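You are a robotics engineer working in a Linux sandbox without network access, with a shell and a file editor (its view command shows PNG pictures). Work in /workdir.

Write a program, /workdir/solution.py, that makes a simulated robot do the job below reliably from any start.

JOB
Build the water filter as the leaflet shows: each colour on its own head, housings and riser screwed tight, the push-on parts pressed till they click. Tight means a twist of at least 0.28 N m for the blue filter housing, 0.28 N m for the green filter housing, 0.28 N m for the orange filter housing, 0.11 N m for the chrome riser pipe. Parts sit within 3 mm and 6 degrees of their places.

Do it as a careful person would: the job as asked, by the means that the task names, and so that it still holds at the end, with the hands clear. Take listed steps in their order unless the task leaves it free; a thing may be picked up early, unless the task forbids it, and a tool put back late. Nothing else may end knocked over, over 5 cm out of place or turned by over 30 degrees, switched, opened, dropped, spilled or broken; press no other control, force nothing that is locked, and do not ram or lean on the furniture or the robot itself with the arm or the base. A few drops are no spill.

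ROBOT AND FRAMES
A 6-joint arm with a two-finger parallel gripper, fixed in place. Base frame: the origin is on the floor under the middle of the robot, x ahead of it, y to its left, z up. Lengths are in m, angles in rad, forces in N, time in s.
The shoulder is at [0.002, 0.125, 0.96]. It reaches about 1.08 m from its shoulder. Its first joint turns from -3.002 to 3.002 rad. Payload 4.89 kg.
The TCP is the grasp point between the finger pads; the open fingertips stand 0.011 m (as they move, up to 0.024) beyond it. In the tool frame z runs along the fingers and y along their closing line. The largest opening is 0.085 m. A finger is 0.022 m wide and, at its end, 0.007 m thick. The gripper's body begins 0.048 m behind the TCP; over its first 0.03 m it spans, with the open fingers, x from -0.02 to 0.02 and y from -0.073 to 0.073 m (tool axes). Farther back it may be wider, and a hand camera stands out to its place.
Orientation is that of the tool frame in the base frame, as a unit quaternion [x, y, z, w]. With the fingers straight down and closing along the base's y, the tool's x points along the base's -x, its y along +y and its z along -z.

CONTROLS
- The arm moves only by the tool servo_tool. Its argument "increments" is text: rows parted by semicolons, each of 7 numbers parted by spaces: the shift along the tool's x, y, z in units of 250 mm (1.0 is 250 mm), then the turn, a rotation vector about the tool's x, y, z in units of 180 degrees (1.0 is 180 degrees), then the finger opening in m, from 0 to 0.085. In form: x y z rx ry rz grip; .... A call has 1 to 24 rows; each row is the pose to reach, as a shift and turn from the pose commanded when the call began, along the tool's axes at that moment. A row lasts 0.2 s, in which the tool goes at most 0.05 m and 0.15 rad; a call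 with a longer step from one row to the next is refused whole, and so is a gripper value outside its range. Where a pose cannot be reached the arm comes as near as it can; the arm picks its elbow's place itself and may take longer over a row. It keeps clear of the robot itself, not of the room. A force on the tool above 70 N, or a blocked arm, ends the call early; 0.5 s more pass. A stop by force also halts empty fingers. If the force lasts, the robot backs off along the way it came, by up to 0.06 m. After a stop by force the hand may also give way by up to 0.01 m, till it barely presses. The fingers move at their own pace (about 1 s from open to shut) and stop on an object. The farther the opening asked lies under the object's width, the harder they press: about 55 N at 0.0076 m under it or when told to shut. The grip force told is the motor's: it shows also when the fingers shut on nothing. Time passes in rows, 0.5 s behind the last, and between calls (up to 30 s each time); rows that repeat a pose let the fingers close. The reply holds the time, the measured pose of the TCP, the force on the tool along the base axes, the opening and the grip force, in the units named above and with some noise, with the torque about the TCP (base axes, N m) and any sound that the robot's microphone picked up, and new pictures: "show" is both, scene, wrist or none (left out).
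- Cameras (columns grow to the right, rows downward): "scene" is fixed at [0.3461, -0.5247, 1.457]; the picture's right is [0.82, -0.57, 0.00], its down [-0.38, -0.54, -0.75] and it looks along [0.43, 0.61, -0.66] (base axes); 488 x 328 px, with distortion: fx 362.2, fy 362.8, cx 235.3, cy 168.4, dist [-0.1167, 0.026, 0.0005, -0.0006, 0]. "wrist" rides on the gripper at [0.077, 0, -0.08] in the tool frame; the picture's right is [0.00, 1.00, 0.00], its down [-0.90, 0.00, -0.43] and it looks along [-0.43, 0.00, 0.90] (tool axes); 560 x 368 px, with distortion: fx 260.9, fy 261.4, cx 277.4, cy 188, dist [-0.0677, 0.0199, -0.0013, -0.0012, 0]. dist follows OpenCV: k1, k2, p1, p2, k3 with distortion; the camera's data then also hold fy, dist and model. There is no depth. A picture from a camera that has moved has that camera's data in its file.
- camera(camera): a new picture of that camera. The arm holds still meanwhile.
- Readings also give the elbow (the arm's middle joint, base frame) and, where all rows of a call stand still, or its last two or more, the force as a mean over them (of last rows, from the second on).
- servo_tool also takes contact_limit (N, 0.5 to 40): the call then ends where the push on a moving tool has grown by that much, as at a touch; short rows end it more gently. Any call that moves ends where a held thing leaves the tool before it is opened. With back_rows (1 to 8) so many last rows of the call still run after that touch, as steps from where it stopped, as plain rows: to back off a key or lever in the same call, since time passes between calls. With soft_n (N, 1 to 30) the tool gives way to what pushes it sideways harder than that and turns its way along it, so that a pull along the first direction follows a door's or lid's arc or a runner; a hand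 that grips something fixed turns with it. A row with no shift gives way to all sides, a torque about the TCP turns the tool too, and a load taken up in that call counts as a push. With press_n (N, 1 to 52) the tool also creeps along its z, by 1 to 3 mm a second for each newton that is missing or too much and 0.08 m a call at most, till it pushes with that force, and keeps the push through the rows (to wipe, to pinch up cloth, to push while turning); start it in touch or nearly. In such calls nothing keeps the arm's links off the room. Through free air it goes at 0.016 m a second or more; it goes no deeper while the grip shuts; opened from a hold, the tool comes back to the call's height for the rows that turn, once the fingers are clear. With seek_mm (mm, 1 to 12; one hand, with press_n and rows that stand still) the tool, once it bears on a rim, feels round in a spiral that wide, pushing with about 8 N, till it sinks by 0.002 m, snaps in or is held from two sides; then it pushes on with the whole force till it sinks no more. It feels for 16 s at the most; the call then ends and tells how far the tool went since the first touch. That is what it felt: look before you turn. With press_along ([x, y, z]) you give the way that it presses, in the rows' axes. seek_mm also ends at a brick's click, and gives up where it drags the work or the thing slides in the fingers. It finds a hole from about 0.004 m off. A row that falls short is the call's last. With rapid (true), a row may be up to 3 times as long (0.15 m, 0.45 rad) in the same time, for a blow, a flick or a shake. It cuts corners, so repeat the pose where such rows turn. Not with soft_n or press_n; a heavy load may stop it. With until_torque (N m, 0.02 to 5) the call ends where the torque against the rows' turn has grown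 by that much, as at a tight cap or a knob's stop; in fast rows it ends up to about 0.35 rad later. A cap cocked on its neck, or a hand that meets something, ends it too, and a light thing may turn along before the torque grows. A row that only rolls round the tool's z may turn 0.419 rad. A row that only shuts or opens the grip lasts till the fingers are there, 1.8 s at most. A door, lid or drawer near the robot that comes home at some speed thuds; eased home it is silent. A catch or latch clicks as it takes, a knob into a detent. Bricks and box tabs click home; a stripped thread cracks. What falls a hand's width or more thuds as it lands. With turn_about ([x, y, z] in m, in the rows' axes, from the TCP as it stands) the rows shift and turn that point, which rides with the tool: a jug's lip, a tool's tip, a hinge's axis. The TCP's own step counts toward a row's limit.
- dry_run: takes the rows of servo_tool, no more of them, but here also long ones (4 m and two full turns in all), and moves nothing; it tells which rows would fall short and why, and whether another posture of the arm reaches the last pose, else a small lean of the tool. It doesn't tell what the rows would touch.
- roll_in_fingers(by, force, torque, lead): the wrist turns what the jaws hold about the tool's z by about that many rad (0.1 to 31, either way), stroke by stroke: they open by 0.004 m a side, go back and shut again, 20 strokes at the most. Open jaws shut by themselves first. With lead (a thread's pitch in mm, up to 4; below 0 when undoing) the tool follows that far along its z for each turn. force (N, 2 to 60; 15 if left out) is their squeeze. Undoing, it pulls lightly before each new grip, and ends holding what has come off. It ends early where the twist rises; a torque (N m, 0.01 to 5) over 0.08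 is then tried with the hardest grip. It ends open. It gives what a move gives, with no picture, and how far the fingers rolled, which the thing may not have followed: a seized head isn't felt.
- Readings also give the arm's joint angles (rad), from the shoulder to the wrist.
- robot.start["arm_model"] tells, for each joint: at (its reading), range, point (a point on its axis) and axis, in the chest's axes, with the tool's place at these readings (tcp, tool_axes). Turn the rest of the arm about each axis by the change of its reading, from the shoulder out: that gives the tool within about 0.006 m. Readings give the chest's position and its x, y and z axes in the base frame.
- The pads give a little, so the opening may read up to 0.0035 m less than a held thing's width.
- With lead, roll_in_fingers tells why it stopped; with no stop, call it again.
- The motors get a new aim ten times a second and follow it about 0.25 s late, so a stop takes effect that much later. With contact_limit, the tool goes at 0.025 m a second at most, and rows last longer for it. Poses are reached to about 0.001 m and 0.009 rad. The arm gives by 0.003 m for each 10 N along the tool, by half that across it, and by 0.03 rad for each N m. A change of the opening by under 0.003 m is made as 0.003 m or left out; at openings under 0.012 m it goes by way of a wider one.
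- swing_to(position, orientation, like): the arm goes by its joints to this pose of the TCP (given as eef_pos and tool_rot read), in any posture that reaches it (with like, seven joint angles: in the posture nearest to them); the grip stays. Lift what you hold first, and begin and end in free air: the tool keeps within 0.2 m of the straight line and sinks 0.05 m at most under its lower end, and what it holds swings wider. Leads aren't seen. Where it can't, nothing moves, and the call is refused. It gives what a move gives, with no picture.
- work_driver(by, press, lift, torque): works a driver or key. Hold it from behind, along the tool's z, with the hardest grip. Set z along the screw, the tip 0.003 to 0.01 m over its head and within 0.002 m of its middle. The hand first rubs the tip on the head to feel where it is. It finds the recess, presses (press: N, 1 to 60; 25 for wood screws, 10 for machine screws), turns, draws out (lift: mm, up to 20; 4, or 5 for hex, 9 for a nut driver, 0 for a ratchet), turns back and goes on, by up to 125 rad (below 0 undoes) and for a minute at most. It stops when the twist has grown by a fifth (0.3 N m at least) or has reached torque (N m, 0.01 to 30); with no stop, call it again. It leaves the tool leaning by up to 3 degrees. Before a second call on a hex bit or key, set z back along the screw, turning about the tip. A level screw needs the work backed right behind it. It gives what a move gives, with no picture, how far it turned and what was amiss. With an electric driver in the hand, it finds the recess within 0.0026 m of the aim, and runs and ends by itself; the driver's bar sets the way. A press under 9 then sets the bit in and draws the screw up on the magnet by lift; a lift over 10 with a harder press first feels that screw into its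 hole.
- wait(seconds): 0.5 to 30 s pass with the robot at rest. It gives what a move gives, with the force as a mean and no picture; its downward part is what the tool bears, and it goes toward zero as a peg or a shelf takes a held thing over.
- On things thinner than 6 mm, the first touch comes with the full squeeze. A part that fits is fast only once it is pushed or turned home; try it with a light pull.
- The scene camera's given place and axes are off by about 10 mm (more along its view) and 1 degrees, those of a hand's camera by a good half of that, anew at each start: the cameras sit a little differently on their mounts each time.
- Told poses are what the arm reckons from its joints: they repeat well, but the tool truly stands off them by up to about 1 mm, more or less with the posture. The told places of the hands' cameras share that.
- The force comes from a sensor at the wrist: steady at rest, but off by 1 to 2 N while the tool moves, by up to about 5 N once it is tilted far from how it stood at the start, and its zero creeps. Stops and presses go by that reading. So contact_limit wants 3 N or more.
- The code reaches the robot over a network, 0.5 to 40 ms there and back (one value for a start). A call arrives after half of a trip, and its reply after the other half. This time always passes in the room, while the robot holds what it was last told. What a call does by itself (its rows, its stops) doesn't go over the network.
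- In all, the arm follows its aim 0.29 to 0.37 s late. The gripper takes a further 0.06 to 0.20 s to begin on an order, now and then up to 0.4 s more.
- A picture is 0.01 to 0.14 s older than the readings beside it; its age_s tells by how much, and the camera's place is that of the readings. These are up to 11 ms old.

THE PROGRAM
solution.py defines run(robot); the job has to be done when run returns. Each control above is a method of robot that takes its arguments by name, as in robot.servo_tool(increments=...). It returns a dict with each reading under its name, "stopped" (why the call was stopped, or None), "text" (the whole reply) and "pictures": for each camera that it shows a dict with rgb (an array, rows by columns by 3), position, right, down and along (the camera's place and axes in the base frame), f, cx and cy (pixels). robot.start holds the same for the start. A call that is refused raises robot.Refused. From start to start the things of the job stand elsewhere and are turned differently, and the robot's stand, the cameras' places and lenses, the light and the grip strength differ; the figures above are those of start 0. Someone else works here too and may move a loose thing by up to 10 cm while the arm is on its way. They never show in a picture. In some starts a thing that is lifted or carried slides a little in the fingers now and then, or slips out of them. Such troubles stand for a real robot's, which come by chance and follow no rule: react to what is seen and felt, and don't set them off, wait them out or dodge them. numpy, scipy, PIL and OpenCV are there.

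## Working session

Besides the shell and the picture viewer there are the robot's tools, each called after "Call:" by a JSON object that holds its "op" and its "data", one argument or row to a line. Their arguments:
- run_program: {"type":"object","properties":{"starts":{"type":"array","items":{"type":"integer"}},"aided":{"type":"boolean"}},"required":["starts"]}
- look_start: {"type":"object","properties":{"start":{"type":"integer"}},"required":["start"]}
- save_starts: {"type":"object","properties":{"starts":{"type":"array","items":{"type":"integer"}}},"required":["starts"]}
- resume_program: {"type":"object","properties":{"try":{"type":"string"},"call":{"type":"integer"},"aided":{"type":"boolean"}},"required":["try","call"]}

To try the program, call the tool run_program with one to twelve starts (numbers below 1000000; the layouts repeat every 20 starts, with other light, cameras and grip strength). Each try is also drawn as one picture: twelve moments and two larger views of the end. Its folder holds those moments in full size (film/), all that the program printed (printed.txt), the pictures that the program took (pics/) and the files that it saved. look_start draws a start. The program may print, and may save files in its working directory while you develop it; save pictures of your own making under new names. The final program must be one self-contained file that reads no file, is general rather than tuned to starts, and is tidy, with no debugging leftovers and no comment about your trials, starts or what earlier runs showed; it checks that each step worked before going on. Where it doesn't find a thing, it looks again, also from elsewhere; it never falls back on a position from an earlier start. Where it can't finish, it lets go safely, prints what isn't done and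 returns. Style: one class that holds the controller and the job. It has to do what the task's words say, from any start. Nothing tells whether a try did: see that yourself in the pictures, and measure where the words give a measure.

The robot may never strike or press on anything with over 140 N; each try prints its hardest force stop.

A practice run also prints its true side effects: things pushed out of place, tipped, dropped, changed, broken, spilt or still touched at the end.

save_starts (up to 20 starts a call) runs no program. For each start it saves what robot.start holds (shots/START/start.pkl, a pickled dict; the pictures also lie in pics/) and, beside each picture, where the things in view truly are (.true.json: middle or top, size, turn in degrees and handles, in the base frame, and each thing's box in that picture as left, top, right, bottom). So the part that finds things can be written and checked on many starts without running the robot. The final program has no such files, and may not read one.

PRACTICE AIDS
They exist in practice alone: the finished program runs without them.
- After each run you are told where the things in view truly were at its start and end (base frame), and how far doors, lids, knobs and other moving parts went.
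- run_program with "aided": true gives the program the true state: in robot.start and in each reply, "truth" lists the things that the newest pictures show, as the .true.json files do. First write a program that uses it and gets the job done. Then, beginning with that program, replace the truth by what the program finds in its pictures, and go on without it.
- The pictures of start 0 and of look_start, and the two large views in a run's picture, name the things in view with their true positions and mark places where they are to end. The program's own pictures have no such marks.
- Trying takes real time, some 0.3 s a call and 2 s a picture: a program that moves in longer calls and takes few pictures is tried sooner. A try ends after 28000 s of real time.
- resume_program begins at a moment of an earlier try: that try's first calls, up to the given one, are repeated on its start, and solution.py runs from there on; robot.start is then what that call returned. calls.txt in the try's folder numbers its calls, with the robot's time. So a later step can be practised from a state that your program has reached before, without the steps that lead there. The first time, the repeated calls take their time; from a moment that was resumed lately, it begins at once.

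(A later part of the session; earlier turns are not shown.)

View /workdir/v/a.png

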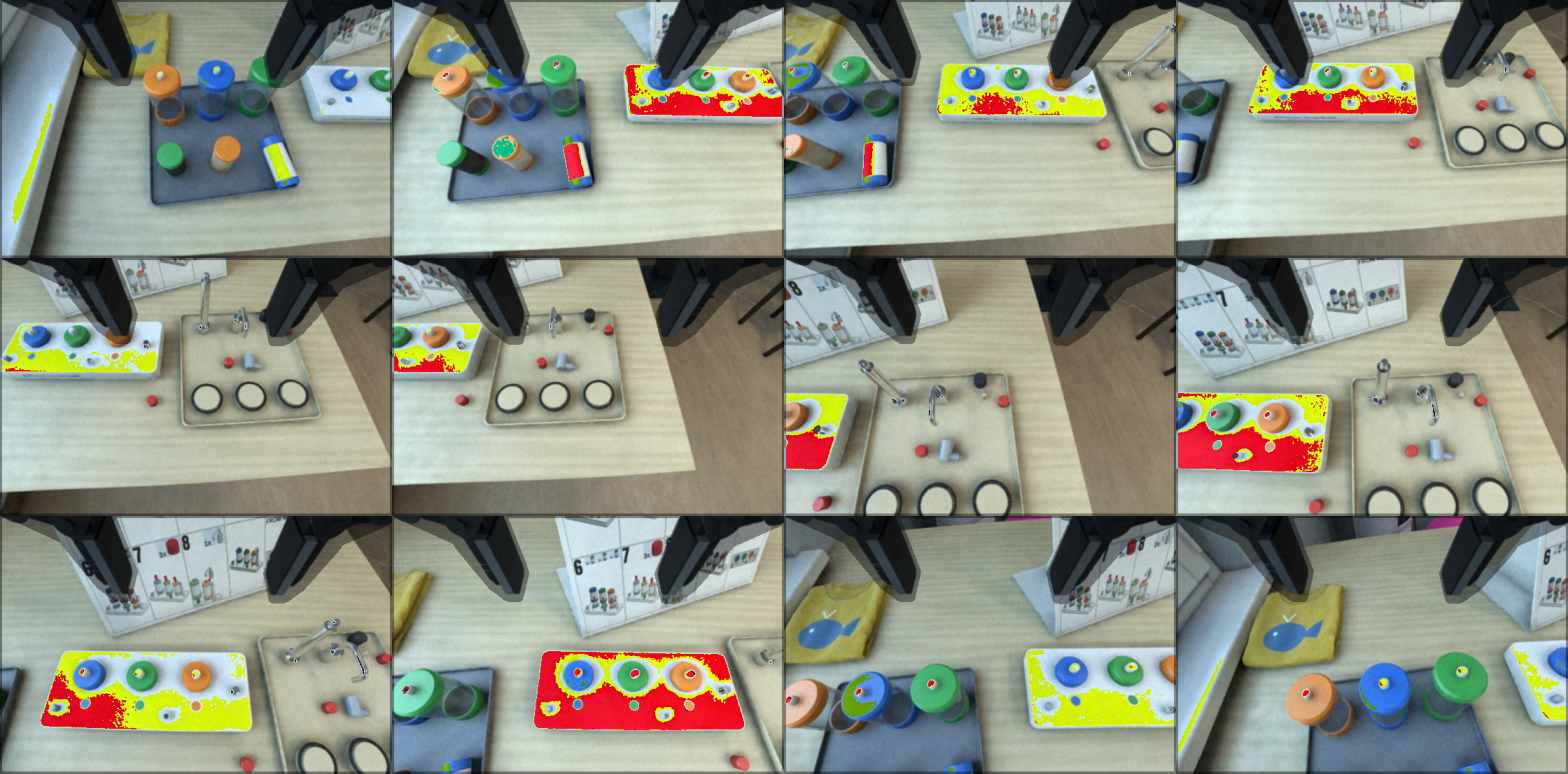

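Call:
{"op": "run_program", "data": {
  "starts": [2,3,4,5,6,7,8,9,10,11,12,13],
  "aided": true
}}

```text
start 2: the program ran to its end; ended at 50 s after 45 calls; force stops 0; side effects: none; picture: runs/024_start2/film.png
truly, at the start (base frame, m): water filter base middle [0.73, 0.25, 0.759], turned -90.0 degrees; black sealing ring middle [0.613, 0.021, 0.75], turned -90.0 degrees; black sealing ring middle [0.612, -0.055, 0.75], turned -90.0 degrees; black sealing ring middle [0.612, -0.131, 0.75], turned -90.0 degrees; sediment cartridge middle [0.606, 0.404, 0.747], turned 154.0 degrees; blue filter housing middle [0.746, 0.576, 0.793], turned -100.0 degrees; red vent cap middle [0.83, 0.098, 0.737], turned 100.0 degrees; carbon cartridge middle [0.657, 0.669, 0.775], turned -100.0 degrees; green filter housing middle [0.732, 0.498, 0.793], turned -100.0 degrees; red vent cap middle [0.747, -0.123, 0.744], turned 176.0 degrees; mineral cartridge middle [0.644, 0.594, 0.775], turned -100.0 degrees; orange filter housing middle [0.76, 0.654, 0.793], turned -100.0 degrees; red vent cap middle [0.747, -0.157, 0.744], turned 0.0 degrees; chrome riser pipe middle [0.773, 0.015, 0.801], turned -90.0 degrees; chrome swivel spout middle [0.797, -0.064, 0.749], turned 71.0 degrees; grey inlet elbow middle [0.799, -0.141, 0.745], turned -43.0 degrees
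truly, at the end (base frame, m): water filter base middle [0.73, 0.25, 0.759], turned -90.0 degrees; black sealing ring middle [0.613, 0.021, 0.75], turned -90.0 degrees; black sealing ring middle [0.612, -0.055, 0.75], turned -90.0 degrees; black sealing ring middle [0.612, -0.131, 0.75], turned -90.0 degrees; sediment cartridge middle [0.606, 0.404, 0.747], turned 154.0 degrees; blue filter housing middle [0.746, 0.576, 0.793], turned -100.0 degrees; red vent cap middle [0.83, 0.098, 0.737], turned 100.0 degrees; carbon cartridge middle [0.657, 0.669, 0.775], turned -100.0 degrees; green filter housing middle [0.732, 0.498, 0.793], turned -100.0 degrees; red vent cap middle [0.747, -0.123, 0.744], turned 176.0 degrees; mineral cartridge middle [0.644, 0.594, 0.775], turned -100.0 degrees; orange filter housing middle [0.76, 0.654, 0.793], turned -100.0 degrees; red vent cap middle [0.747, -0.157, 0.744], turned 0.0 degrees; chrome riser pipe middle [0.773, 0.015, 0.801], turned -90.0 degrees; chrome swivel spout middle [0.797, -0.064, 0.749], turned 71.0 degrees; grey inlet elbow middle [0.799, -0.141, 0.745], turned -43.0 degrees
cal 27 0.9961685538291931 [ 7.2880e-01  2.4940e-01  7.6120e-01 -1.5713e+00  8.0000e-04  6.8000e-03
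  1.2000e-03 -1.2000e-03  4.2000e-03 -6.3000e-03]

start 3: the program ran to its end; ended at 49 s after 45 calls; force stops 0; side effects: none; picture: runs/024_start3/film.png
truly, at the start (base frame, m): water filter base middle [0.819, 0.208, 0.759], turned -87.0 degrees; black sealing ring middle [0.668, -0.045, 0.75], turned -84.0 degrees; black sealing ring middle [0.675, -0.12, 0.75], turned -84.0 degrees; black sealing ring middle [0.683, -0.196, 0.75], turned -84.0 degrees; sediment cartridge middle [0.748, 0.442, 0.754], turned -76.0 degrees; blue filter housing middle [0.795, 0.55, 0.793], turned -80.0 degrees; red vent cap middle [0.76, -0.05, 0.744], turned 66.0 degrees; carbon cartridge middle [0.68, 0.607, 0.775], turned -80.0 degrees; green filter housing middle [0.809, 0.473, 0.793], turned -80.0 degrees; red vent cap middle [0.728, -0.129, 0.744], turned 11.0 degrees; mineral cartridge middle [0.693, 0.533, 0.775], turned -80.0 degrees; orange filter housing middle [0.782, 0.628, 0.793], turned -80.0 degrees; red vent cap middle [0.844, -0.143, 0.744], turned -110.0 degrees; chrome riser pipe middle [0.828, -0.035, 0.801], turned -84.0 degrees; chrome swivel spout middle [0.801, -0.094, 0.749], turned 168.0 degrees; grey inlet elbow middle [0.834, -0.18, 0.751], turned -84.0 degrees
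truly, at the end (base frame, m): water filter base middle [0.819, 0.208, 0.759], turned -87.0 degrees; black sealing ring middle [0.668, -0.045, 0.75], turned -84.0 degrees; black sealing ring middle [0.675, -0.12, 0.75], turned -84.0 degrees; black sealing ring middle [0.683, -0.196, 0.75], turned -84.0 degrees; sediment cartridge middle [0.748, 0.442, 0.754], turned -76.0 degrees; blue filter housing middle [0.795, 0.55, 0.793], turned -80.0 degrees; red vent cap middle [0.76, -0.05, 0.744], turned 66.0 degrees; carbon cartridge middle [0.68, 0.607, 0.775], turned -80.0 degrees; green filter housing middle [0.809, 0.473, 0.793], turned -80.0 degrees; red vent cap middle [0.728, -0.129, 0.744], turned 11.0 degrees; mineral cartridge middle [0.693, 0.533, 0.775], turned -80.0 degrees; orange filter housing middle [0.782, 0.628, 0.793], turned -80.0 degrees; red vent cap middle [0.844, -0.143, 0.744], turned -110.0 degrees; chrome riser pipe middle [0.828, -0.035, 0.801], turned -84.0 degrees; chrome swivel spout middle [0.801, -0.094, 0.749], turned 168.0 degrees; grey inlet elbow middle [0.834, -0.18, 0.751], turned -84.0 degrees
cal 27 1.0 [ 8.1760e-01  2.0720e-01  7.6200e-01 -1.5118e+00 -4.0000e-04 -8.0000e-04
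 -2.2000e-03  1.2000e-03  7.3000e-03 -4.0000e-04]

start 4: the program ran to its end; ended at 47 s after 45 calls; force stops 0; side effects: none; picture: runs/024_start4/film.png
truly, at the start (base frame, m): water filter base middle [0.677, 0.038, 0.759], turned -94.0 degrees; black sealing ring middle [0.58, -0.184, 0.75], turned -90.0 degrees; black sealing ring middle [0.58, -0.26, 0.75], turned -90.0 degrees; black sealing ring middle [0.58, -0.336, 0.75], turned -90.0 degrees; sediment cartridge middle [0.657, 0.322, 0.754], turned 80.0 degrees; blue filter housing middle [0.71, 0.393, 0.793], turned -94.0 degrees; red vent cap middle [0.649, -0.192, 0.744], turned 135.0 degrees; carbon cartridge middle [0.611, 0.475, 0.775], turned -94.0 degrees; green filter housing middle [0.733, 0.317, 0.793], turned -19.0 degrees; red vent cap middle [0.769, -0.267, 0.744], turned -92.0 degrees; mineral cartridge middle [0.606, 0.4, 0.775], turned -94.0 degrees; orange filter housing middle [0.715, 0.472, 0.793], turned -94.0 degrees; red vent cap middle [0.725, -0.267, 0.744], turned -1.0 degrees; chrome riser pipe middle [0.74, -0.19, 0.801], turned -90.0 degrees; chrome swivel spout middle [0.747, -0.37, 0.749], turned 162.0 degrees; grey inlet elbow middle [0.718, -0.309, 0.745], turned 41.0 degrees
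truly, at the end (base frame, m): water filter base middle [0.677, 0.038, 0.759], turned -94.0 degrees; black sealing ring middle [0.58, -0.184, 0.75], turned -90.0 degrees; black sealing ring middle [0.58, -0.26, 0.75], turned -90.0 degrees; black sealing ring middle [0.58, -0.336, 0.75], turned -90.0 degrees; sediment cartridge middle [0.657, 0.322, 0.754], turned 80.0 degrees; blue filter housing middle [0.71, 0.393, 0.793], turned -94.0 degrees; red vent cap middle [0.649, -0.192, 0.744], turned 135.0 degrees; carbon cartridge middle [0.611, 0.475, 0.775], turned -94.0 degrees; green filter housing middle [0.733, 0.317, 0.793], turned -19.0 degrees; red vent cap middle [0.769, -0.267, 0.744], turned -92.0 degrees; mineral cartridge middle [0.606, 0.4, 0.775], turned -94.0 degrees; orange filter housing middle [0.715, 0.472, 0.793], turned -94.0 degrees; red vent cap middle [0.725, -0.267, 0.744], turned -1.0 degrees; chrome riser pipe middle [0.74, -0.19, 0.801], turned -90.0 degrees; chrome swivel spout middle [0.747, -0.37, 0.749], turned 162.0 degrees; grey inlet elbow middle [0.718, -0.309, 0.745], turned 41.0 degrees
cal 27 0.9016602635383606 [ 6.7730e-01  3.7600e-02  7.6250e-01 -1.6415e+00 -1.1000e-03  4.8000e-03
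  6.0000e-03 -8.8000e-03  1.3500e-02  7.1000e-03]

start 5: the program ran to its end; ended at 46 s after 45 calls; force stops 0; side effects: none; picture: runs/024_start5/film.png
truly, at the start (base frame, m): water filter base middle [0.855, 0.049, 0.759], turned -88.0 degrees; black sealing ring middle [0.729, -0.193, 0.75], turned -88.0 degrees; black sealing ring middle [0.732, -0.268, 0.75], turned -88.0 degrees; black sealing ring middle [0.735, -0.344, 0.75], turned -88.0 degrees; sediment cartridge middle [0.729, 0.156, 0.747], turned -134.0 degrees; blue filter housing middle [0.863, 0.378, 0.793], turned -86.0 degrees; red vent cap middle [0.839, -0.159, 0.744], turned 119.0 degrees; carbon cartridge middle [0.754, 0.447, 0.775], turned -86.0 degrees; green filter housing middle [0.865, 0.305, 0.764], turned -20.0 degrees; red vent cap middle [0.81, -0.373, 0.744], turned -136.0 degrees; mineral cartridge middle [0.759, 0.371, 0.775], turned -86.0 degrees; orange filter housing middle [0.858, 0.457, 0.793], turned -86.0 degrees; red vent cap middle [0.798, -0.306, 0.744], turned -102.0 degrees; chrome riser pipe middle [0.889, -0.192, 0.801], turned -88.0 degrees; chrome swivel spout middle [0.868, -0.263, 0.772], turned -88.0 degrees; grey inlet elbow middle [0.86, -0.327, 0.745], turned 84.0 degrees
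truly, at the end (base frame, m): water filter base middle [0.855, 0.049, 0.759], turned -88.0 degrees; black sealing ring middle [0.729, -0.193, 0.75], turned -88.0 degrees; black sealing ring middle [0.732, -0.268, 0.75], turned -88.0 degrees; black sealing ring middle [0.735, -0.344, 0.75], turned -88.0 degrees; sediment cartridge middle [0.729, 0.156, 0.747], turned -134.0 degrees; blue filter housing middle [0.863, 0.378, 0.793], turned -86.0 degrees; red vent cap middle [0.839, -0.159, 0.744], turned 119.0 degrees; carbon cartridge middle [0.754, 0.447, 0.775], turned -86.0 degrees; green filter housing middle [0.865, 0.305, 0.764], turned -20.0 degrees; red vent cap middle [0.81, -0.373, 0.744], turned -136.0 degrees; mineral cartridge middle [0.759, 0.371, 0.775], turned -86.0 degrees; orange filter housing middle [0.858, 0.457, 0.793], turned -86.0 degrees; red vent cap middle [0.798, -0.306, 0.744], turned -102.0 degrees; chrome riser pipe middle [0.889, -0.192, 0.801], turned -88.0 degrees; chrome swivel spout middle [0.868, -0.263, 0.772], turned -88.0 degrees; grey inlet elbow middle [0.86, -0.327, 0.745], turned 84.0 degrees
cal 27 1.0 [ 8.5390e-01  4.9100e-02  7.6240e-01 -1.5413e+00 -3.0000e-04  1.9000e-03
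  1.9500e-02  5.9000e-03 -5.4000e-03 -3.6000e-03]

start 6: the program ran to its end; ended at 47 s after 45 calls; force stops 0; side effects: none; picture: runs/024_start6/film.png
truly, at the start (base frame, m): water filter base middle [0.706, 0.21, 0.759], turned -96.0 degrees; black sealing ring middle [0.58, -0.034, 0.75], turned -90.0 degrees; black sealing ring middle [0.58, -0.11, 0.75], turned -90.0 degrees; black sealing ring middle [0.58, -0.186, 0.75], turned -90.0 degrees; sediment cartridge middle [0.611, 0.465, 0.754], turned 159.0 degrees; blue filter housing middle [0.697, 0.545, 0.793], turned -96.0 degrees; red vent cap middle [0.658, -0.047, 0.744], turned 83.0 degrees; carbon cartridge middle [0.602, 0.632, 0.775], turned -96.0 degrees; green filter housing middle [0.689, 0.467, 0.793], turned -96.0 degrees; red vent cap middle [0.77, -0.115, 0.744], turned -166.0 degrees; mineral cartridge middle [0.594, 0.556, 0.775], turned -96.0 degrees; orange filter housing middle [0.706, 0.624, 0.793], turned -96.0 degrees; red vent cap middle [0.673, -0.148, 0.744], turned -70.0 degrees; chrome riser pipe middle [0.74, -0.04, 0.801], turned -90.0 degrees; chrome swivel spout middle [0.719, -0.154, 0.745], turned 91.0 degrees; grey inlet elbow middle [0.762, -0.188, 0.745], turned 81.0 degrees
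truly, at the end (base frame, m): water filter base middle [0.706, 0.21, 0.759], turned -96.0 degrees; black sealing ring middle [0.58, -0.034, 0.75], turned -90.0 degrees; black sealing ring middle [0.58, -0.11, 0.75], turned -90.0 degrees; black sealing ring middle [0.58, -0.186, 0.75], turned -90.0 degrees; sediment cartridge middle [0.611, 0.465, 0.754], turned 159.0 degrees; blue filter housing middle [0.697, 0.545, 0.793], turned -96.0 degrees; red vent cap middle [0.658, -0.047, 0.744], turned 83.0 degrees; carbon cartridge middle [0.602, 0.632, 0.775], turned -96.0 degrees; green filter housing middle [0.689, 0.467, 0.793], turned -96.0 degrees; mineral cartridge middle [0.594, 0.556, 0.775], turned -96.0 degrees; orange filter housing middle [0.706, 0.624, 0.793], turned -96.0 degrees; red vent cap middle [0.673, -0.148, 0.744], turned -70.0 degrees; chrome riser pipe middle [0.74, -0.04, 0.801], turned -90.0 degrees; chrome swivel spout middle [0.719, -0.154, 0.745], turned 91.0 degrees; grey inlet elbow middle [0.762, -0.188, 0.745], turned 81.0 degrees; black flow knob middle [0.665, -0.188, 0.747], turned -90.0 degrees
cal 27 1.0 [ 7.0770e-01  2.0900e-01  7.6240e-01 -1.6694e+00 -3.0000e-04 -4.0000e-04
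  1.0600e-02 -2.7000e-03  8.0000e-03 -4.5000e-03]

start 7: the program ran to its end; ended at 48 s after 45 calls; force stops 0; side effects: none; picture: runs/024_start7/film.png
truly, at the start (base frame, m): water filter base middle [0.662, 0.257, 0.759], turned -94.0 degrees; black sealing ring middle [0.53, 0.016, 0.75], turned -90.0 degrees; black sealing ring middle [0.53, -0.06, 0.75], turned -90.0 degrees; black sealing ring middle [0.53, -0.136, 0.75], turned -90.0 degrees; sediment cartridge middle [0.524, 0.39, 0.747], turned 145.0 degrees; blue filter housing middle [0.656, 0.581, 0.793], turned -90.0 degrees; red vent cap middle [0.536, 0.121, 0.737], turned 26.0 degrees; carbon cartridge middle [0.553, 0.657, 0.775], turned -90.0 degrees; green filter housing middle [0.532, 0.508, 0.793], turned 3.0 degrees; red vent cap middle [0.638, -0.021, 0.744], turned 162.0 degrees; mineral cartridge middle [0.552, 0.581, 0.775], turned -90.0 degrees; orange filter housing middle [0.657, 0.66, 0.793], turned -90.0 degrees; red vent cap middle [0.602, -0.084, 0.744], turned -90.0 degrees; chrome riser pipe middle [0.69, 0.01, 0.801], turned -90.0 degrees; chrome swivel spout middle [0.666, -0.06, 0.772], turned -90.0 degrees; grey inlet elbow middle [0.663, -0.154, 0.745], turned 17.0 degrees
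truly, at the end (base frame, m): water filter base middle [0.662, 0.257, 0.759], turned -94.0 degrees; black sealing ring middle [0.53, 0.016, 0.75], turned -90.0 degrees; black sealing ring middle [0.53, -0.06, 0.75], turned -90.0 degrees; black sealing ring middle [0.53, -0.136, 0.75], turned -90.0 degrees; blue filter housing middle [0.656, 0.581, 0.793], turned -90.0 degrees; red vent cap middle [0.536, 0.121, 0.737], turned 26.0 degrees; carbon cartridge middle [0.553, 0.657, 0.775], turned -90.0 degrees; green filter housing middle [0.532, 0.508, 0.793], turned 3.0 degrees; red vent cap middle [0.638, -0.021, 0.744], turned 162.0 degrees; mineral cartridge middle [0.552, 0.581, 0.775], turned -90.0 degrees; orange filter housing middle [0.657, 0.66, 0.793], turned -90.0 degrees; red vent cap middle [0.602, -0.084, 0.744], turned -90.0 degrees; chrome riser pipe middle [0.69, 0.01, 0.801], turned -90.0 degrees; chrome swivel spout middle [0.666, -0.06, 0.772], turned -90.0 degrees; grey inlet elbow middle [0.663, -0.154, 0.745], turned 17.0 degrees; black flow knob middle [0.684, -0.103, 0.747], turned -5.0 degrees
cal 27 0.9961685538291931 [ 6.6160e-01  2.5840e-01  7.6240e-01 -1.6454e+00 -6.8000e-03 -2.0000e-03
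  3.4000e-03 -3.0000e-03  3.8000e-03 -1.3000e-03]

start 8: the program ran to its end; ended at 47 s after 45 calls; force stops 0; side effects: none; picture: runs/024_start8/film.png
truly, at the start (base frame, m): water filter base middle [0.698, 0.05, 0.759], turned -92.0 degrees; black sealing ring middle [0.58, -0.184, 0.75], turned -90.0 degrees; black sealing ring middle [0.58, -0.26, 0.75], turned -90.0 degrees; black sealing ring middle [0.58, -0.336, 0.75], turned -90.0 degrees; sediment cartridge middle [0.722, 0.277, 0.754], turned 162.0 degrees; blue filter housing middle [0.712, 0.36, 0.793], turned -90.0 degrees; red vent cap middle [0.693, -0.153, 0.744], turned 15.0 degrees; carbon cartridge middle [0.608, 0.436, 0.775], turned -90.0 degrees; green filter housing middle [0.552, 0.167, 0.757], turned -163.0 degrees; red vent cap middle [0.652, -0.232, 0.744], turned -90.0 degrees; mineral cartridge middle [0.608, 0.36, 0.775], turned -90.0 degrees; orange filter housing middle [0.712, 0.439, 0.793], turned -90.0 degrees; red vent cap middle [0.689, -0.247, 0.744], turned -81.0 degrees; chrome riser pipe middle [0.74, -0.19, 0.801], turned -90.0 degrees; chrome swivel spout middle [0.712, -0.362, 0.749], turned -3.0 degrees; grey inlet elbow middle [0.761, -0.362, 0.745], turned -180.0 degrees
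truly, at the end (base frame, m): water filter base middle [0.698, 0.05, 0.759], turned -92.0 degrees; black sealing ring middle [0.58, -0.184, 0.75], turned -90.0 degrees; black sealing ring middle [0.58, -0.26, 0.75], turned -90.0 degrees; black sealing ring middle [0.58, -0.336, 0.75], turned -90.0 degrees; sediment cartridge middle [0.722, 0.277, 0.754], turned 162.0 degrees; blue filter housing middle [0.712, 0.36, 0.793], turned -90.0 degrees; red vent cap middle [0.693, -0.153, 0.744], turned 15.0 degrees; carbon cartridge middle [0.608, 0.436, 0.775], turned -90.0 degrees; green filter housing middle [0.552, 0.167, 0.757], turned -163.0 degrees; red vent cap middle [0.652, -0.232, 0.744], turned -90.0 degrees; mineral cartridge middle [0.608, 0.36, 0.775], turned -90.0 degrees; orange filter housing middle [0.712, 0.439, 0.793], turned -90.0 degrees; red vent cap middle [0.689, -0.247, 0.744], turned -81.0 degrees; chrome riser pipe middle [0.74, -0.19, 0.801], turned -90.0 degrees; chrome swivel spout middle [0.712, -0.362, 0.749], turned -3.0 degrees; grey inlet elbow middle [0.761, -0.362, 0.745], turned -180.0 degrees
cal 27 1.0 [ 6.9750e-01  5.0100e-02  7.6250e-01 -1.6121e+00 -1.6000e-03  2.1000e-03
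 -4.1000e-03  3.3000e-03  7.5000e-03 -1.0000e-02]

start 9: the program ran to its end; ended at 65 s after 71 calls; force stops 0; side effects: none; picture: runs/024_start9/film.png
truly, at the start (base frame, m): water filter base middle [0.829, 0.259, 0.759], turned -89.0 degrees; black sealing ring middle [0.68, 0.016, 0.75], turned -90.0 degrees; black sealing ring middle [0.68, -0.06, 0.75], turned -90.0 degrees; black sealing ring middle [0.68, -0.136, 0.75], turned -90.0 degrees; sediment cartridge middle [0.673, 0.379, 0.747], turned -81.0 degrees; blue filter housing middle [0.765, 0.588, 0.793], turned -84.0 degrees; red vent cap middle [0.759, 0.048, 0.744], turned -115.0 degrees; carbon cartridge middle [0.654, 0.653, 0.775], turned -84.0 degrees; green filter housing middle [0.694, 0.517, 0.764], turned 106.0 degrees; red vent cap middle [0.844, -0.167, 0.744], turned -113.0 degrees; mineral cartridge middle [0.661, 0.578, 0.775], turned -84.0 degrees; orange filter housing middle [0.757, 0.666, 0.793], turned -84.0 degrees; red vent cap middle [0.764, -0.019, 0.744], turned -77.0 degrees; chrome riser pipe middle [0.84, 0.01, 0.801], turned -90.0 degrees; chrome swivel spout middle [0.861, -0.062, 0.745], turned -53.0 degrees; grey inlet elbow middle [0.82, -0.112, 0.745], turned -54.0 degrees
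truly, at the end (base frame, m): water filter base middle [0.829, 0.259, 0.759], turned -89.0 degrees; black sealing ring middle [0.68, 0.016, 0.75], turned -90.0 degrees; black sealing ring middle [0.68, -0.06, 0.75], turned -90.0 degrees; black sealing ring middle [0.68, -0.136, 0.75], turned -90.0 degrees; sediment cartridge middle [0.673, 0.379, 0.747], turned -81.0 degrees; blue filter housing middle [0.765, 0.588, 0.793], turned -84.0 degrees; red vent cap middle [0.759, 0.048, 0.744], turned -115.0 degrees; carbon cartridge middle [0.654, 0.653, 0.775], turned -84.0 degrees; green filter housing middle [0.694, 0.517, 0.764], turned 106.0 degrees; red vent cap middle [0.844, -0.167, 0.744], turned -113.0 degrees; mineral cartridge middle [0.661, 0.578, 0.775], turned -84.0 degrees; orange filter housing middle [0.757, 0.666, 0.793], turned -84.0 degrees; red vent cap middle [0.764, -0.019, 0.744], turned -77.0 degrees; chrome riser pipe middle [0.84, 0.01, 0.801], turned -90.0 degrees; chrome swivel spout middle [0.861, -0.062, 0.745], turned -53.0 degrees; grey inlet elbow middle [0.82, -0.112, 0.745], turned -54.0 degrees
cal 0 0.68769770860672 [ 2.7669e+00  2.5310e-01 -5.0240e-01 -1.7311e+00  5.0000e-04 -7.5000e-03
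 -1.7000e-03 -4.5000e-03 -7.1000e-03 -8.8000e-03]
cal 0 0.7151937484741211 [ 2.7071e+00  9.1530e-01 -4.7840e-01 -1.7177e+00 -9.8000e-03 -9.2000e-03
 -4.3000e-03 -5.6000e-03  3.1000e-03 -2.7000e-03]
cal 27 1.0 [ 0.8297  0.2589  0.7619 -1.5569 -0.      0.0033 -0.0095 -0.0107 -0.0037
 -0.002 ]

start 10: the program ran to its end; ended at 47 s after 45 calls; force stops 0; side effects: none; picture: runs/024_start10/film.png
truly, at the start (base frame, m): water filter base middle [0.765, 0.094, 0.759], turned -78.0 degrees; black sealing ring middle [0.63, -0.134, 0.75], turned -90.0 degrees; black sealing ring middle [0.63, -0.21, 0.75], turned -90.0 degrees; black sealing ring middle [0.63, -0.286, 0.75], turned -90.0 degrees; sediment cartridge middle [0.623, 0.347, 0.754], turned 107.0 degrees; blue filter housing middle [0.74, 0.452, 0.793], turned -75.0 degrees; red vent cap middle [0.629, -0.017, 0.737], turned -94.0 degrees; carbon cartridge middle [0.62, 0.498, 0.775], turned -75.0 degrees; green filter housing middle [0.761, 0.375, 0.793], turned -75.0 degrees; red vent cap middle [0.682, -0.217, 0.744], turned 172.0 degrees; mineral cartridge middle [0.64, 0.424, 0.775], turned -75.0 degrees; orange filter housing middle [0.719, 0.528, 0.793], turned -75.0 degrees; red vent cap middle [0.715, -0.246, 0.744], turned 6.0 degrees; chrome riser pipe middle [0.79, -0.14, 0.801], turned -90.0 degrees; chrome swivel spout middle [0.821, -0.197, 0.749], turned 28.0 degrees; grey inlet elbow middle [0.782, -0.285, 0.751], turned -90.0 degrees
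truly, at the end (base frame, m): water filter base middle [0.765, 0.094, 0.759], turned -78.0 degrees; black sealing ring middle [0.63, -0.134, 0.75], turned -90.0 degrees; black sealing ring middle [0.63, -0.21, 0.75], turned -90.0 degrees; black sealing ring middle [0.63, -0.286, 0.75], turned -90.0 degrees; sediment cartridge middle [0.623, 0.347, 0.754], turned 107.0 degrees; blue filter housing middle [0.74, 0.452, 0.793], turned -75.0 degrees; red vent cap middle [0.629, -0.017, 0.737], turned -94.0 degrees; carbon cartridge middle [0.62, 0.498, 0.775], turned -75.0 degrees; green filter housing middle [0.761, 0.375, 0.793], turned -75.0 degrees; red vent cap middle [0.682, -0.217, 0.744], turned 172.0 degrees; mineral cartridge middle [0.64, 0.424, 0.775], turned -75.0 degrees; orange filter housing middle [0.719, 0.528, 0.793], turned -75.0 degrees; red vent cap middle [0.715, -0.246, 0.744], turned 6.0 degrees; chrome riser pipe middle [0.79, -0.14, 0.801], turned -90.0 degrees; chrome swivel spout middle [0.821, -0.197, 0.749], turned 28.0 degrees; grey inlet elbow middle [0.782, -0.285, 0.751], turned -90.0 degrees
cal 27 1.0 [ 7.6350e-01  9.2900e-02  7.6120e-01 -1.3512e+00  2.5000e-03 -9.0000e-04
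  1.0100e-02 -8.4000e-03  2.5000e-03 -5.3000e-03]

start 11: the program ran to its end; ended at 49 s after 45 calls; force stops 0; side effects: none; picture: runs/024_start11/film.png
truly, at the start (base frame, m): water filter base middle [0.701, 0.104, 0.759], turned -85.0 degrees; black sealing ring middle [0.596, -0.133, 0.75], turned -92.0 degrees; black sealing ring middle [0.594, -0.209, 0.75], turned -92.0 degrees; black sealing ring middle [0.592, -0.285, 0.75], turned -92.0 degrees; sediment cartridge middle [0.555, 0.255, 0.747], turned 5.0 degrees; blue filter housing middle [0.645, 0.435, 0.793], turned -84.0 degrees; red vent cap middle [0.668, -0.131, 0.744], turned -92.0 degrees; carbon cartridge middle [0.534, 0.501, 0.775], turned -84.0 degrees; green filter housing middle [0.653, 0.357, 0.793], turned -84.0 degrees; red vent cap middle [0.751, -0.188, 0.744], turned 51.0 degrees; mineral cartridge middle [0.542, 0.425, 0.775], turned -84.0 degrees; orange filter housing middle [0.637, 0.514, 0.793], turned -84.0 degrees; red vent cap middle [0.665, -0.235, 0.744], turned -92.0 degrees; chrome riser pipe middle [0.756, -0.143, 0.801], turned -92.0 degrees; chrome swivel spout middle [0.777, -0.257, 0.749], turned -140.0 degrees; grey inlet elbow middle [0.705, -0.167, 0.745], turned 111.0 degrees
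truly, at the end (base frame, m): water filter base middle [0.701, 0.104, 0.759], turned -85.0 degrees; black sealing ring middle [0.596, -0.133, 0.75], turned -92.0 degrees; black sealing ring middle [0.594, -0.209, 0.75], turned -92.0 degrees; black sealing ring middle [0.592, -0.285, 0.75], turned -92.0 degrees; sediment cartridge middle [0.555, 0.255, 0.747], turned 5.0 degrees; blue filter housing middle [0.645, 0.435, 0.793], turned -84.0 degrees; carbon cartridge middle [0.534, 0.501, 0.775], turned -84.0 degrees; green filter housing middle [0.653, 0.357, 0.793], turned -84.0 degrees; red vent cap middle [0.751, -0.188, 0.744], turned 51.0 degrees; mineral cartridge middle [0.542, 0.425, 0.775], turned -84.0 degrees; orange filter housing middle [0.637, 0.514, 0.793], turned -84.0 degrees; red vent cap middle [0.665, -0.235, 0.744], turned -92.0 degrees; chrome riser pipe middle [0.756, -0.143, 0.801], turned -92.0 degrees; chrome swivel spout middle [0.777, -0.257, 0.749], turned -140.0 degrees; grey inlet elbow middle [0.705, -0.167, 0.745], turned 111.0 degrees; black flow knob middle [0.696, -0.294, 0.747], turned 26.0 degrees
cal 27 1.0 [ 0.7006  0.1047  0.7621 -1.4753  0.0026  0.0025  0.004   0.0039  0.0153
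  0.0085]

start 12: the program ran to its end; ended at 48 s after 45 calls; force stops 0; side effects: none; picture: runs/024_start12/film.png
truly, at the start (base frame, m): water filter base middle [0.823, 0.146, 0.759], turned -104.0 degrees; black sealing ring middle [0.684, -0.084, 0.75], turned -91.0 degrees; black sealing ring middle [0.683, -0.16, 0.75], turned -91.0 degrees; black sealing ring middle [0.682, -0.236, 0.75], turned -91.0 degrees; sediment cartridge middle [0.656, 0.27, 0.747], turned -164.0 degrees; blue filter housing middle [0.77, 0.477, 0.793], turned -100.0 degrees; red vent cap middle [0.671, 0.021, 0.737], turned 16.0 degrees; carbon cartridge middle [0.681, 0.57, 0.775], turned -100.0 degrees; green filter housing middle [0.756, 0.399, 0.793], turned -100.0 degrees; red vent cap middle [0.745, -0.119, 0.744], turned 177.0 degrees; mineral cartridge middle [0.668, 0.496, 0.775], turned -100.0 degrees; orange filter housing middle [0.784, 0.555, 0.793], turned -100.0 degrees; red vent cap middle [0.809, -0.199, 0.744], turned -60.0 degrees; chrome riser pipe middle [0.844, -0.092, 0.801], turned -91.0 degrees; chrome swivel spout middle [0.856, -0.153, 0.745], turned -65.0 degrees; grey inlet elbow middle [0.751, -0.178, 0.745], turned 84.0 degrees
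truly, at the end (base frame, m): water filter base middle [0.823, 0.146, 0.759], turned -104.0 degrees; black sealing ring middle [0.684, -0.084, 0.75], turned -91.0 degrees; black sealing ring middle [0.683, -0.16, 0.75], turned -91.0 degrees; black sealing ring middle [0.682, -0.236, 0.75], turned -91.0 degrees; blue filter housing middle [0.77, 0.477, 0.793], turned -100.0 degrees; red vent cap middle [0.671, 0.021, 0.737], turned 16.0 degrees; carbon cartridge middle [0.681, 0.57, 0.775], turned -100.0 degrees; green filter housing middle [0.756, 0.399, 0.793], turned -100.0 degrees; red vent cap middle [0.745, -0.119, 0.744], turned 177.0 degrees; mineral cartridge middle [0.668, 0.496, 0.775], turned -100.0 degrees; orange filter housing middle [0.784, 0.555, 0.793], turned -100.0 degrees; red vent cap middle [0.809, -0.199, 0.744], turned -60.0 degrees; chrome riser pipe middle [0.844, -0.092, 0.801], turned -91.0 degrees; chrome swivel spout middle [0.856, -0.153, 0.745], turned -65.0 degrees; grey inlet elbow middle [0.751, -0.178, 0.745], turned 84.0 degrees; black flow knob middle [0.862, -0.266, 0.747], turned -165.0 degrees
cal 27 0.961685836315155 [ 8.2490e-01  1.4530e-01  7.6220e-01 -1.8181e+00  3.8000e-03  2.0000e-04
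 -1.0000e-02  5.1000e-03 -2.8000e-03  5.3000e-03]

start 13: the program ran to its end; ended at 47 s after 45 calls; force stops 0; side effects: none; picture: runs/024_start13/film.png
truly, at the start (base frame, m): water filter base middle [0.714, 0.135, 0.759], turned -94.0 degrees; black sealing ring middle [0.568, -0.083, 0.75], turned -91.0 degrees; black sealing ring middle [0.568, -0.159, 0.75], turned -91.0 degrees; black sealing ring middle [0.567, -0.235, 0.75], turned -91.0 degrees; sediment cartridge middle [0.573, 0.41, 0.775], turned -97.0 degrees; blue filter housing middle [0.685, 0.473, 0.793], turned -97.0 degrees; red vent cap middle [0.571, 0.015, 0.737], turned -29.0 degrees; carbon cartridge middle [0.591, 0.561, 0.775], turned -97.0 degrees; green filter housing middle [0.675, 0.394, 0.793], turned -97.0 degrees; red vent cap middle [0.638, -0.113, 0.744], turned -91.0 degrees; mineral cartridge middle [0.582, 0.485, 0.775], turned -97.0 degrees; orange filter housing middle [0.695, 0.551, 0.793], turned -97.0 degrees; red vent cap middle [0.639, -0.184, 0.744], turned -91.0 degrees; chrome riser pipe middle [0.728, -0.091, 0.801], turned -91.0 degrees; chrome swivel spout middle [0.704, -0.161, 0.772], turned -91.0 degrees; grey inlet elbow middle [0.71, -0.218, 0.745], turned -26.0 degrees
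truly, at the end (base frame, m): water filter base middle [0.714, 0.135, 0.759], turned -94.0 degrees; black sealing ring middle [0.568, -0.083, 0.75], turned -91.0 degrees; black sealing ring middle [0.568, -0.159, 0.75], turned -91.0 degrees; black sealing ring middle [0.567, -0.235, 0.75], turned -91.0 degrees; sediment cartridge middle [0.573, 0.41, 0.775], turned -97.0 degrees; blue filter housing middle [0.685, 0.473, 0.793], turned -97.0 degrees; red vent cap middle [0.571, 0.015, 0.737], turned -29.0 degrees; carbon cartridge middle [0.591, 0.561, 0.775], turned -97.0 degrees; green filter housing middle [0.675, 0.394, 0.793], turned -97.0 degrees; red vent cap middle [0.638, -0.113, 0.744], turned -91.0 degrees; mineral cartridge middle [0.582, 0.485, 0.775], turned -97.0 degrees; orange filter housing middle [0.695, 0.551, 0.793], turned -97.0 degrees; red vent cap middle [0.639, -0.184, 0.744], turned -91.0 degrees; chrome riser pipe middle [0.728, -0.091, 0.801], turned -91.0 degrees; chrome swivel spout middle [0.704, -0.161, 0.772], turned -91.0 degrees; grey inlet elbow middle [0.71, -0.218, 0.745], turned -26.0 degrees
cal 27 1.0 [ 7.1400e-01  1.3430e-01  7.6120e-01 -1.6462e+00  3.3000e-03 -9.0000e-04
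  2.3000e-03  4.5000e-03  8.0000e-04 -1.7000e-03]
```

Call:
{"op": "run_program", "data": {
  "starts": [14,15,16,17,18,19],
  "aided": true
}}

```text
start 14: the program ran to its end; ended at 46 s after 45 calls; force stops 0; side effects: none; picture: runs/025_start14/film.png
truly, at the start (base frame, m): water filter base middle [0.693, 0.19, 0.759], turned -90.0 degrees; black sealing ring middle [0.585, -0.038, 0.75], turned -89.0 degrees; black sealing ring middle [0.586, -0.114, 0.75], turned -89.0 degrees; black sealing ring middle [0.587, -0.19, 0.75], turned -89.0 degrees; sediment cartridge middle [0.571, 0.325, 0.747], turned 119.0 degrees; blue filter housing middle [0.702, 0.515, 0.793], turned -90.0 degrees; red vent cap middle [0.566, 0.041, 0.737], turned -51.0 degrees; carbon cartridge middle [0.599, 0.592, 0.775], turned -90.0 degrees; green filter housing middle [0.702, 0.436, 0.793], turned -90.0 degrees; red vent cap middle [0.657, -0.085, 0.744], turned -89.0 degrees; mineral cartridge middle [0.598, 0.516, 0.775], turned -90.0 degrees; orange filter housing middle [0.703, 0.594, 0.793], turned -90.0 degrees; red vent cap middle [0.658, -0.137, 0.744], turned -89.0 degrees; chrome riser pipe middle [0.745, -0.042, 0.801], turned -89.0 degrees; chrome swivel spout middle [0.722, -0.112, 0.772], turned -89.0 degrees; grey inlet elbow middle [0.754, -0.167, 0.745], turned 144.0 degrees
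truly, at the end (base frame, m): water filter base middle [0.693, 0.19, 0.759], turned -90.0 degrees; black sealing ring middle [0.585, -0.038, 0.75], turned -89.0 degrees; black sealing ring middle [0.586, -0.114, 0.75], turned -89.0 degrees; black sealing ring middle [0.587, -0.19, 0.75], turned -89.0 degrees; sediment cartridge middle [0.571, 0.325, 0.747], turned 119.0 degrees; blue filter housing middle [0.702, 0.515, 0.793], turned -90.0 degrees; red vent cap middle [0.566, 0.041, 0.737], turned -51.0 degrees; carbon cartridge middle [0.599, 0.592, 0.775], turned -90.0 degrees; green filter housing middle [0.702, 0.436, 0.793], turned -90.0 degrees; red vent cap middle [0.657, -0.085, 0.744], turned -89.0 degrees; mineral cartridge middle [0.598, 0.516, 0.775], turned -90.0 degrees; orange filter housing middle [0.703, 0.594, 0.793], turned -90.0 degrees; red vent cap middle [0.658, -0.137, 0.744], turned -89.0 degrees; chrome riser pipe middle [0.745, -0.042, 0.801], turned -89.0 degrees; chrome swivel spout middle [0.722, -0.112, 0.772], turned -89.0 degrees; grey inlet elbow middle [0.754, -0.167, 0.745], turned 144.0 degrees
cal 27 0.992337167263031 [ 0.6939  0.1912  0.7625 -1.5676  0.0043 -0.0043  0.0027  0.0086  0.0042
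 -0.0091]

start 15: the program ran to its end; ended at 63 s after 71 calls; force stops 0; side effects: none; picture: runs/025_start15/film.png
truly, at the start (base frame, m): water filter base middle [0.812, 0.041, 0.759], turned -88.0 degrees; black sealing ring middle [0.663, -0.193, 0.75], turned -88.0 degrees; black sealing ring middle [0.665, -0.269, 0.75], turned -88.0 degrees; black sealing ring middle [0.668, -0.345, 0.75], turned -88.0 degrees; sediment cartridge middle [0.705, 0.291, 0.754], turned -26.0 degrees; blue filter housing middle [0.798, 0.373, 0.793], turned -93.0 degrees; red vent cap middle [0.674, -0.069, 0.737], turned 139.0 degrees; carbon cartridge middle [0.698, 0.454, 0.775], turned -93.0 degrees; green filter housing middle [0.66, 0.155, 0.757], turned -124.0 degrees; red vent cap middle [0.842, -0.303, 0.744], turned -40.0 degrees; mineral cartridge middle [0.694, 0.378, 0.775], turned -93.0 degrees; orange filter housing middle [0.802, 0.452, 0.793], turned -93.0 degrees; red vent cap middle [0.732, -0.253, 0.744], turned 49.0 degrees; chrome riser pipe middle [0.823, -0.195, 0.801], turned -88.0 degrees; chrome swivel spout middle [0.794, -0.252, 0.745], turned -99.0 degrees; grey inlet elbow middle [0.82, -0.34, 0.751], turned -88.0 degrees
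truly, at the end (base frame, m): water filter base middle [0.812, 0.041, 0.759], turned -88.0 degrees; black sealing ring middle [0.663, -0.193, 0.75], turned -88.0 degrees; black sealing ring middle [0.665, -0.269, 0.75], turned -88.0 degrees; black sealing ring middle [0.668, -0.345, 0.75], turned -88.0 degrees; sediment cartridge middle [0.705, 0.291, 0.754], turned -26.0 degrees; blue filter housing middle [0.798, 0.373, 0.793], turned -93.0 degrees; red vent cap middle [0.674, -0.069, 0.737], turned 139.0 degrees; carbon cartridge middle [0.698, 0.454, 0.775], turned -93.0 degrees; green filter housing middle [0.66, 0.155, 0.757], turned -124.0 degrees; red vent cap middle [0.842, -0.303, 0.744], turned -40.0 degrees; mineral cartridge middle [0.694, 0.378, 0.775], turned -93.0 degrees; orange filter housing middle [0.802, 0.452, 0.793], turned -93.0 degrees; red vent cap middle [0.732, -0.253, 0.744], turned 49.0 degrees; chrome riser pipe middle [0.823, -0.195, 0.801], turned -88.0 degrees; chrome swivel spout middle [0.794, -0.252, 0.745], turned -99.0 degrees; grey inlet elbow middle [0.82, -0.34, 0.751], turned -88.0 degrees
cal 0 0.5242602825164795 [ 2.6842 -0.4293 -0.3547 -1.5239 -0.0057  0.0059  0.0101 -0.0079  0.0251
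  0.0387]
cal 0 0.7313238382339478 [ 3.0565e+00 -1.0077e+00 -3.7500e-01 -1.6337e+00  7.9000e-03 -8.3000e-03
 -8.0000e-04 -9.6000e-03 -4.0000e-04  5.4000e-03]
cal 27 0.9961685538291931 [ 8.1150e-01  4.1900e-02  7.6150e-01 -1.5367e+00  5.5000e-03 -4.0000e-04
  4.0000e-03  1.0800e-02  5.0000e-04  4.9000e-03]

start 16: the program ran to its end; ended at 49 s after 45 calls; force stops 0; side effects: none; picture: runs/025_start16/film.png
truly, at the start (base frame, m): water filter base middle [0.768, 0.101, 0.759], turned -101.0 degrees; black sealing ring middle [0.63, -0.134, 0.75], turned -90.0 degrees; black sealing ring middle [0.63, -0.21, 0.75], turned -90.0 degrees; black sealing ring middle [0.63, -0.286, 0.75], turned -90.0 degrees; sediment cartridge middle [0.606, 0.213, 0.747], turned 142.0 degrees; blue filter housing middle [0.74, 0.424, 0.793], turned -88.0 degrees; red vent cap middle [0.642, -0.012, 0.737], turned -160.0 degrees; carbon cartridge middle [0.633, 0.495, 0.775], turned -88.0 degrees; green filter housing middle [0.744, 0.345, 0.793], turned -88.0 degrees; red vent cap middle [0.729, -0.164, 0.744], turned 14.0 degrees; mineral cartridge middle [0.636, 0.419, 0.775], turned -88.0 degrees; orange filter housing middle [0.737, 0.503, 0.793], turned -88.0 degrees; red vent cap middle [0.703, -0.249, 0.744], turned -27.0 degrees; chrome riser pipe middle [0.79, -0.14, 0.801], turned -90.0 degrees; chrome swivel spout middle [0.791, -0.223, 0.745], turned 156.0 degrees; grey inlet elbow middle [0.776, -0.3, 0.745], turned 113.0 degrees
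truly, at the end (base frame, m): water filter base middle [0.768, 0.101, 0.759], turned -101.0 degrees; black sealing ring middle [0.63, -0.134, 0.75], turned -90.0 degrees; black sealing ring middle [0.63, -0.21, 0.75], turned -90.0 degrees; black sealing ring middle [0.63, -0.286, 0.75], turned -90.0 degrees; blue filter housing middle [0.74, 0.424, 0.793], turned -88.0 degrees; red vent cap middle [0.642, -0.012, 0.737], turned -160.0 degrees; carbon cartridge middle [0.633, 0.495, 0.775], turned -88.0 degrees; green filter housing middle [0.744, 0.345, 0.793], turned -88.0 degrees; red vent cap middle [0.729, -0.164, 0.744], turned 14.0 degrees; mineral cartridge middle [0.636, 0.419, 0.775], turned -88.0 degrees; orange filter housing middle [0.737, 0.503, 0.793], turned -88.0 degrees; red vent cap middle [0.703, -0.249, 0.744], turned -27.0 degrees; chrome riser pipe middle [0.79, -0.14, 0.801], turned -90.0 degrees; chrome swivel spout middle [0.791, -0.223, 0.745], turned 156.0 degrees; grey inlet elbow middle [0.776, -0.3, 0.745], turned 113.0 degrees; black flow knob middle [0.715, -0.288, 0.747], turned -90.0 degrees
cal 27 1.0 [ 7.6960e-01  1.0000e-01  7.6260e-01 -1.7701e+00 -3.2000e-03 -5.0000e-04
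 -4.3000e-03  1.8000e-03 -8.1000e-03  1.0000e-03]

start 17: the program ran to its end; ended at 49 s after 45 calls; force stops 0; side effects: none; picture: runs/025_start17/film.png
truly, at the start (base frame, m): water filter base middle [0.766, 0.163, 0.759], turned -91.0 degrees; black sealing ring middle [0.63, -0.084, 0.75], turned -90.0 degrees; black sealing ring middle [0.63, -0.16, 0.75], turned -90.0 degrees; black sealing ring middle [0.63, -0.236, 0.75], turned -90.0 degrees; sediment cartridge middle [0.656, 0.394, 0.754], turned 3.0 degrees; blue filter housing middle [0.752, 0.46, 0.793], turned -91.0 degrees; red vent cap middle [0.7, -0.027, 0.737], turned -72.0 degrees; carbon cartridge middle [0.649, 0.537, 0.775], turned -91.0 degrees; green filter housing middle [0.751, 0.381, 0.793], turned -91.0 degrees; red vent cap middle [0.714, -0.116, 0.744], turned -163.0 degrees; mineral cartridge middle [0.648, 0.461, 0.775], turned -91.0 degrees; orange filter housing middle [0.753, 0.539, 0.793], turned -91.0 degrees; red vent cap middle [0.81, -0.235, 0.744], turned 81.0 degrees; chrome riser pipe middle [0.79, -0.09, 0.801], turned -90.0 degrees; chrome swivel spout middle [0.766, -0.16, 0.772], turned -90.0 degrees; grey inlet elbow middle [0.769, -0.214, 0.745], turned -150.0 degrees
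truly, at the end (base frame, m): water filter base middle [0.766, 0.163, 0.759], turned -91.0 degrees; black sealing ring middle [0.63, -0.084, 0.75], turned -90.0 degrees; black sealing ring middle [0.63, -0.16, 0.75], turned -90.0 degrees; black sealing ring middle [0.63, -0.236, 0.75], turned -90.0 degrees; sediment cartridge middle [0.656, 0.394, 0.754], turned 3.0 degrees; blue filter housing middle [0.752, 0.46, 0.793], turned -91.0 degrees; red vent cap middle [0.7, -0.027, 0.737], turned -72.0 degrees; carbon cartridge middle [0.649, 0.537, 0.775], turned -91.0 degrees; green filter housing middle [0.751, 0.381, 0.793], turned -91.0 degrees; red vent cap middle [0.714, -0.116, 0.744], turned -163.0 degrees; mineral cartridge middle [0.648, 0.461, 0.775], turned -91.0 degrees; orange filter housing middle [0.753, 0.539, 0.793], turned -91.0 degrees; red vent cap middle [0.81, -0.235, 0.744], turned 81.0 degrees; chrome riser pipe middle [0.79, -0.09, 0.801], turned -90.0 degrees; chrome swivel spout middle [0.766, -0.16, 0.772], turned -90.0 degrees; grey inlet elbow middle [0.769, -0.214, 0.745], turned -150.0 degrees
cal 27 0.9897828698158264 [ 7.6600e-01  1.6210e-01  7.6200e-01 -1.5963e+00 -2.2000e-03 -2.9000e-03
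  8.3000e-03 -2.0000e-04  2.8000e-03  2.1000e-03]

start 18: the program ran to its end; ended at 49 s after 45 calls; force stops 0; side effects: none; picture: runs/025_start18/film.png
truly, at the start (base frame, m): water filter base middle [0.745, 0.097, 0.759], turned -102.0 degrees; black sealing ring middle [0.679, -0.129, 0.75], turned -90.0 degrees; black sealing ring middle [0.679, -0.205, 0.75], turned -90.0 degrees; black sealing ring middle [0.679, -0.281, 0.75], turned -90.0 degrees; sediment cartridge middle [0.678, 0.311, 0.775], turned 0.0 degrees; blue filter housing middle [0.812, 0.41, 0.793], turned -90.0 degrees; red vent cap middle [0.8, -0.114, 0.744], turned -122.0 degrees; carbon cartridge middle [0.708, 0.486, 0.775], turned -90.0 degrees; green filter housing middle [0.832, 0.322, 0.793], turned 115.0 degrees; red vent cap middle [0.751, -0.178, 0.744], turned -90.0 degrees; mineral cartridge middle [0.708, 0.41, 0.775], turned -90.0 degrees; orange filter housing middle [0.812, 0.489, 0.793], turned -90.0 degrees; red vent cap middle [0.811, -0.258, 0.744], turned -86.0 degrees; chrome riser pipe middle [0.839, -0.136, 0.801], turned -90.0 degrees; chrome swivel spout middle [0.815, -0.206, 0.772], turned -90.0 degrees; grey inlet elbow middle [0.851, -0.257, 0.745], turned 6.0 degrees
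truly, at the end (base frame, m): water filter base middle [0.745, 0.097, 0.759], turned -102.0 degrees; black sealing ring middle [0.679, -0.129, 0.75], turned -90.0 degrees; black sealing ring middle [0.679, -0.205, 0.75], turned -90.0 degrees; black sealing ring middle [0.679, -0.281, 0.75], turned -90.0 degrees; sediment cartridge middle [0.678, 0.311, 0.775], turned 0.0 degrees; blue filter housing middle [0.812, 0.41, 0.793], turned -90.0 degrees; red vent cap middle [0.8, -0.114, 0.744], turned -122.0 degrees; carbon cartridge middle [0.708, 0.486, 0.775], turned -90.0 degrees; green filter housing middle [0.832, 0.322, 0.793], turned 115.0 degrees; red vent cap middle [0.751, -0.178, 0.744], turned -90.0 degrees; mineral cartridge middle [0.708, 0.41, 0.775], turned -90.0 degrees; orange filter housing middle [0.812, 0.489, 0.793], turned -90.0 degrees; red vent cap middle [0.811, -0.258, 0.744], turned -86.0 degrees; chrome riser pipe middle [0.839, -0.136, 0.801], turned -90.0 degrees; chrome swivel spout middle [0.815, -0.206, 0.772], turned -90.0 degrees; grey inlet elbow middle [0.851, -0.257, 0.745], turned 6.0 degrees
cal 27 0.9284802079200745 [ 7.4510e-01  9.4600e-02  7.6270e-01 -1.7849e+00  2.7000e-03 -2.7000e-03
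  4.0000e-04  4.1000e-03  4.8000e-03  2.3000e-03]

start 19: the program ran to its end; ended at 45 s after 45 calls; force stops 0; side effects: none; picture: runs/025_start19/film.png
truly, at the start (base frame, m): water filter base middle [0.7, 0.052, 0.759], turned -82.0 degrees; black sealing ring middle [0.58, -0.184, 0.75], turned -90.0 degrees; black sealing ring middle [0.58, -0.26, 0.75], turned -90.0 degrees; black sealing ring middle [0.58, -0.336, 0.75], turned -90.0 degrees; sediment cartridge middle [0.555, 0.208, 0.747], turned -164.0 degrees; blue filter housing middle [0.711, 0.387, 0.793], turned -92.0 degrees; red vent cap middle [0.652, -0.18, 0.744], turned -90.0 degrees; carbon cartridge middle [0.609, 0.466, 0.775], turned -92.0 degrees; green filter housing middle [0.708, 0.308, 0.793], turned -92.0 degrees; red vent cap middle [0.658, -0.216, 0.744], turned 151.0 degrees; mineral cartridge middle [0.607, 0.39, 0.775], turned -92.0 degrees; orange filter housing middle [0.713, 0.466, 0.793], turned -92.0 degrees; red vent cap middle [0.682, -0.286, 0.744], turned -168.0 degrees; chrome riser pipe middle [0.74, -0.19, 0.801], turned -90.0 degrees; chrome swivel spout middle [0.755, -0.277, 0.749], turned -109.0 degrees; grey inlet elbow middle [0.761, -0.36, 0.745], turned 175.0 degrees
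truly, at the end (base frame, m): water filter base middle [0.7, 0.052, 0.759], turned -82.0 degrees; black sealing ring middle [0.58, -0.184, 0.75], turned -90.0 degrees; black sealing ring middle [0.58, -0.26, 0.75], turned -90.0 degrees; black sealing ring middle [0.58, -0.336, 0.75], turned -90.0 degrees; sediment cartridge middle [0.555, 0.208, 0.747], turned -164.0 degrees; blue filter housing middle [0.711, 0.387, 0.793], turned -92.0 degrees; red vent cap middle [0.652, -0.18, 0.744], turned -90.0 degrees; carbon cartridge middle [0.609, 0.466, 0.775], turned -92.0 degrees; green filter housing middle [0.708, 0.308, 0.793], turned -92.0 degrees; red vent cap middle [0.658, -0.216, 0.744], turned 151.0 degrees; mineral cartridge middle [0.607, 0.39, 0.775], turned -92.0 degrees; orange filter housing middle [0.713, 0.466, 0.793], turned -92.0 degrees; red vent cap middle [0.682, -0.286, 0.744], turned -168.0 degrees; chrome riser pipe middle [0.74, -0.19, 0.801], turned -90.0 degrees; chrome swivel spout middle [0.755, -0.277, 0.749], turned -109.0 degrees; grey inlet elbow middle [0.761, -0.36, 0.745], turned 175.0 degrees
cal 27 1.0 [ 0.7008  0.0523  0.7623 -1.4376 -0.0042 -0.003  -0.0028 -0.0031 -0.0042
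 -0.0031]
```

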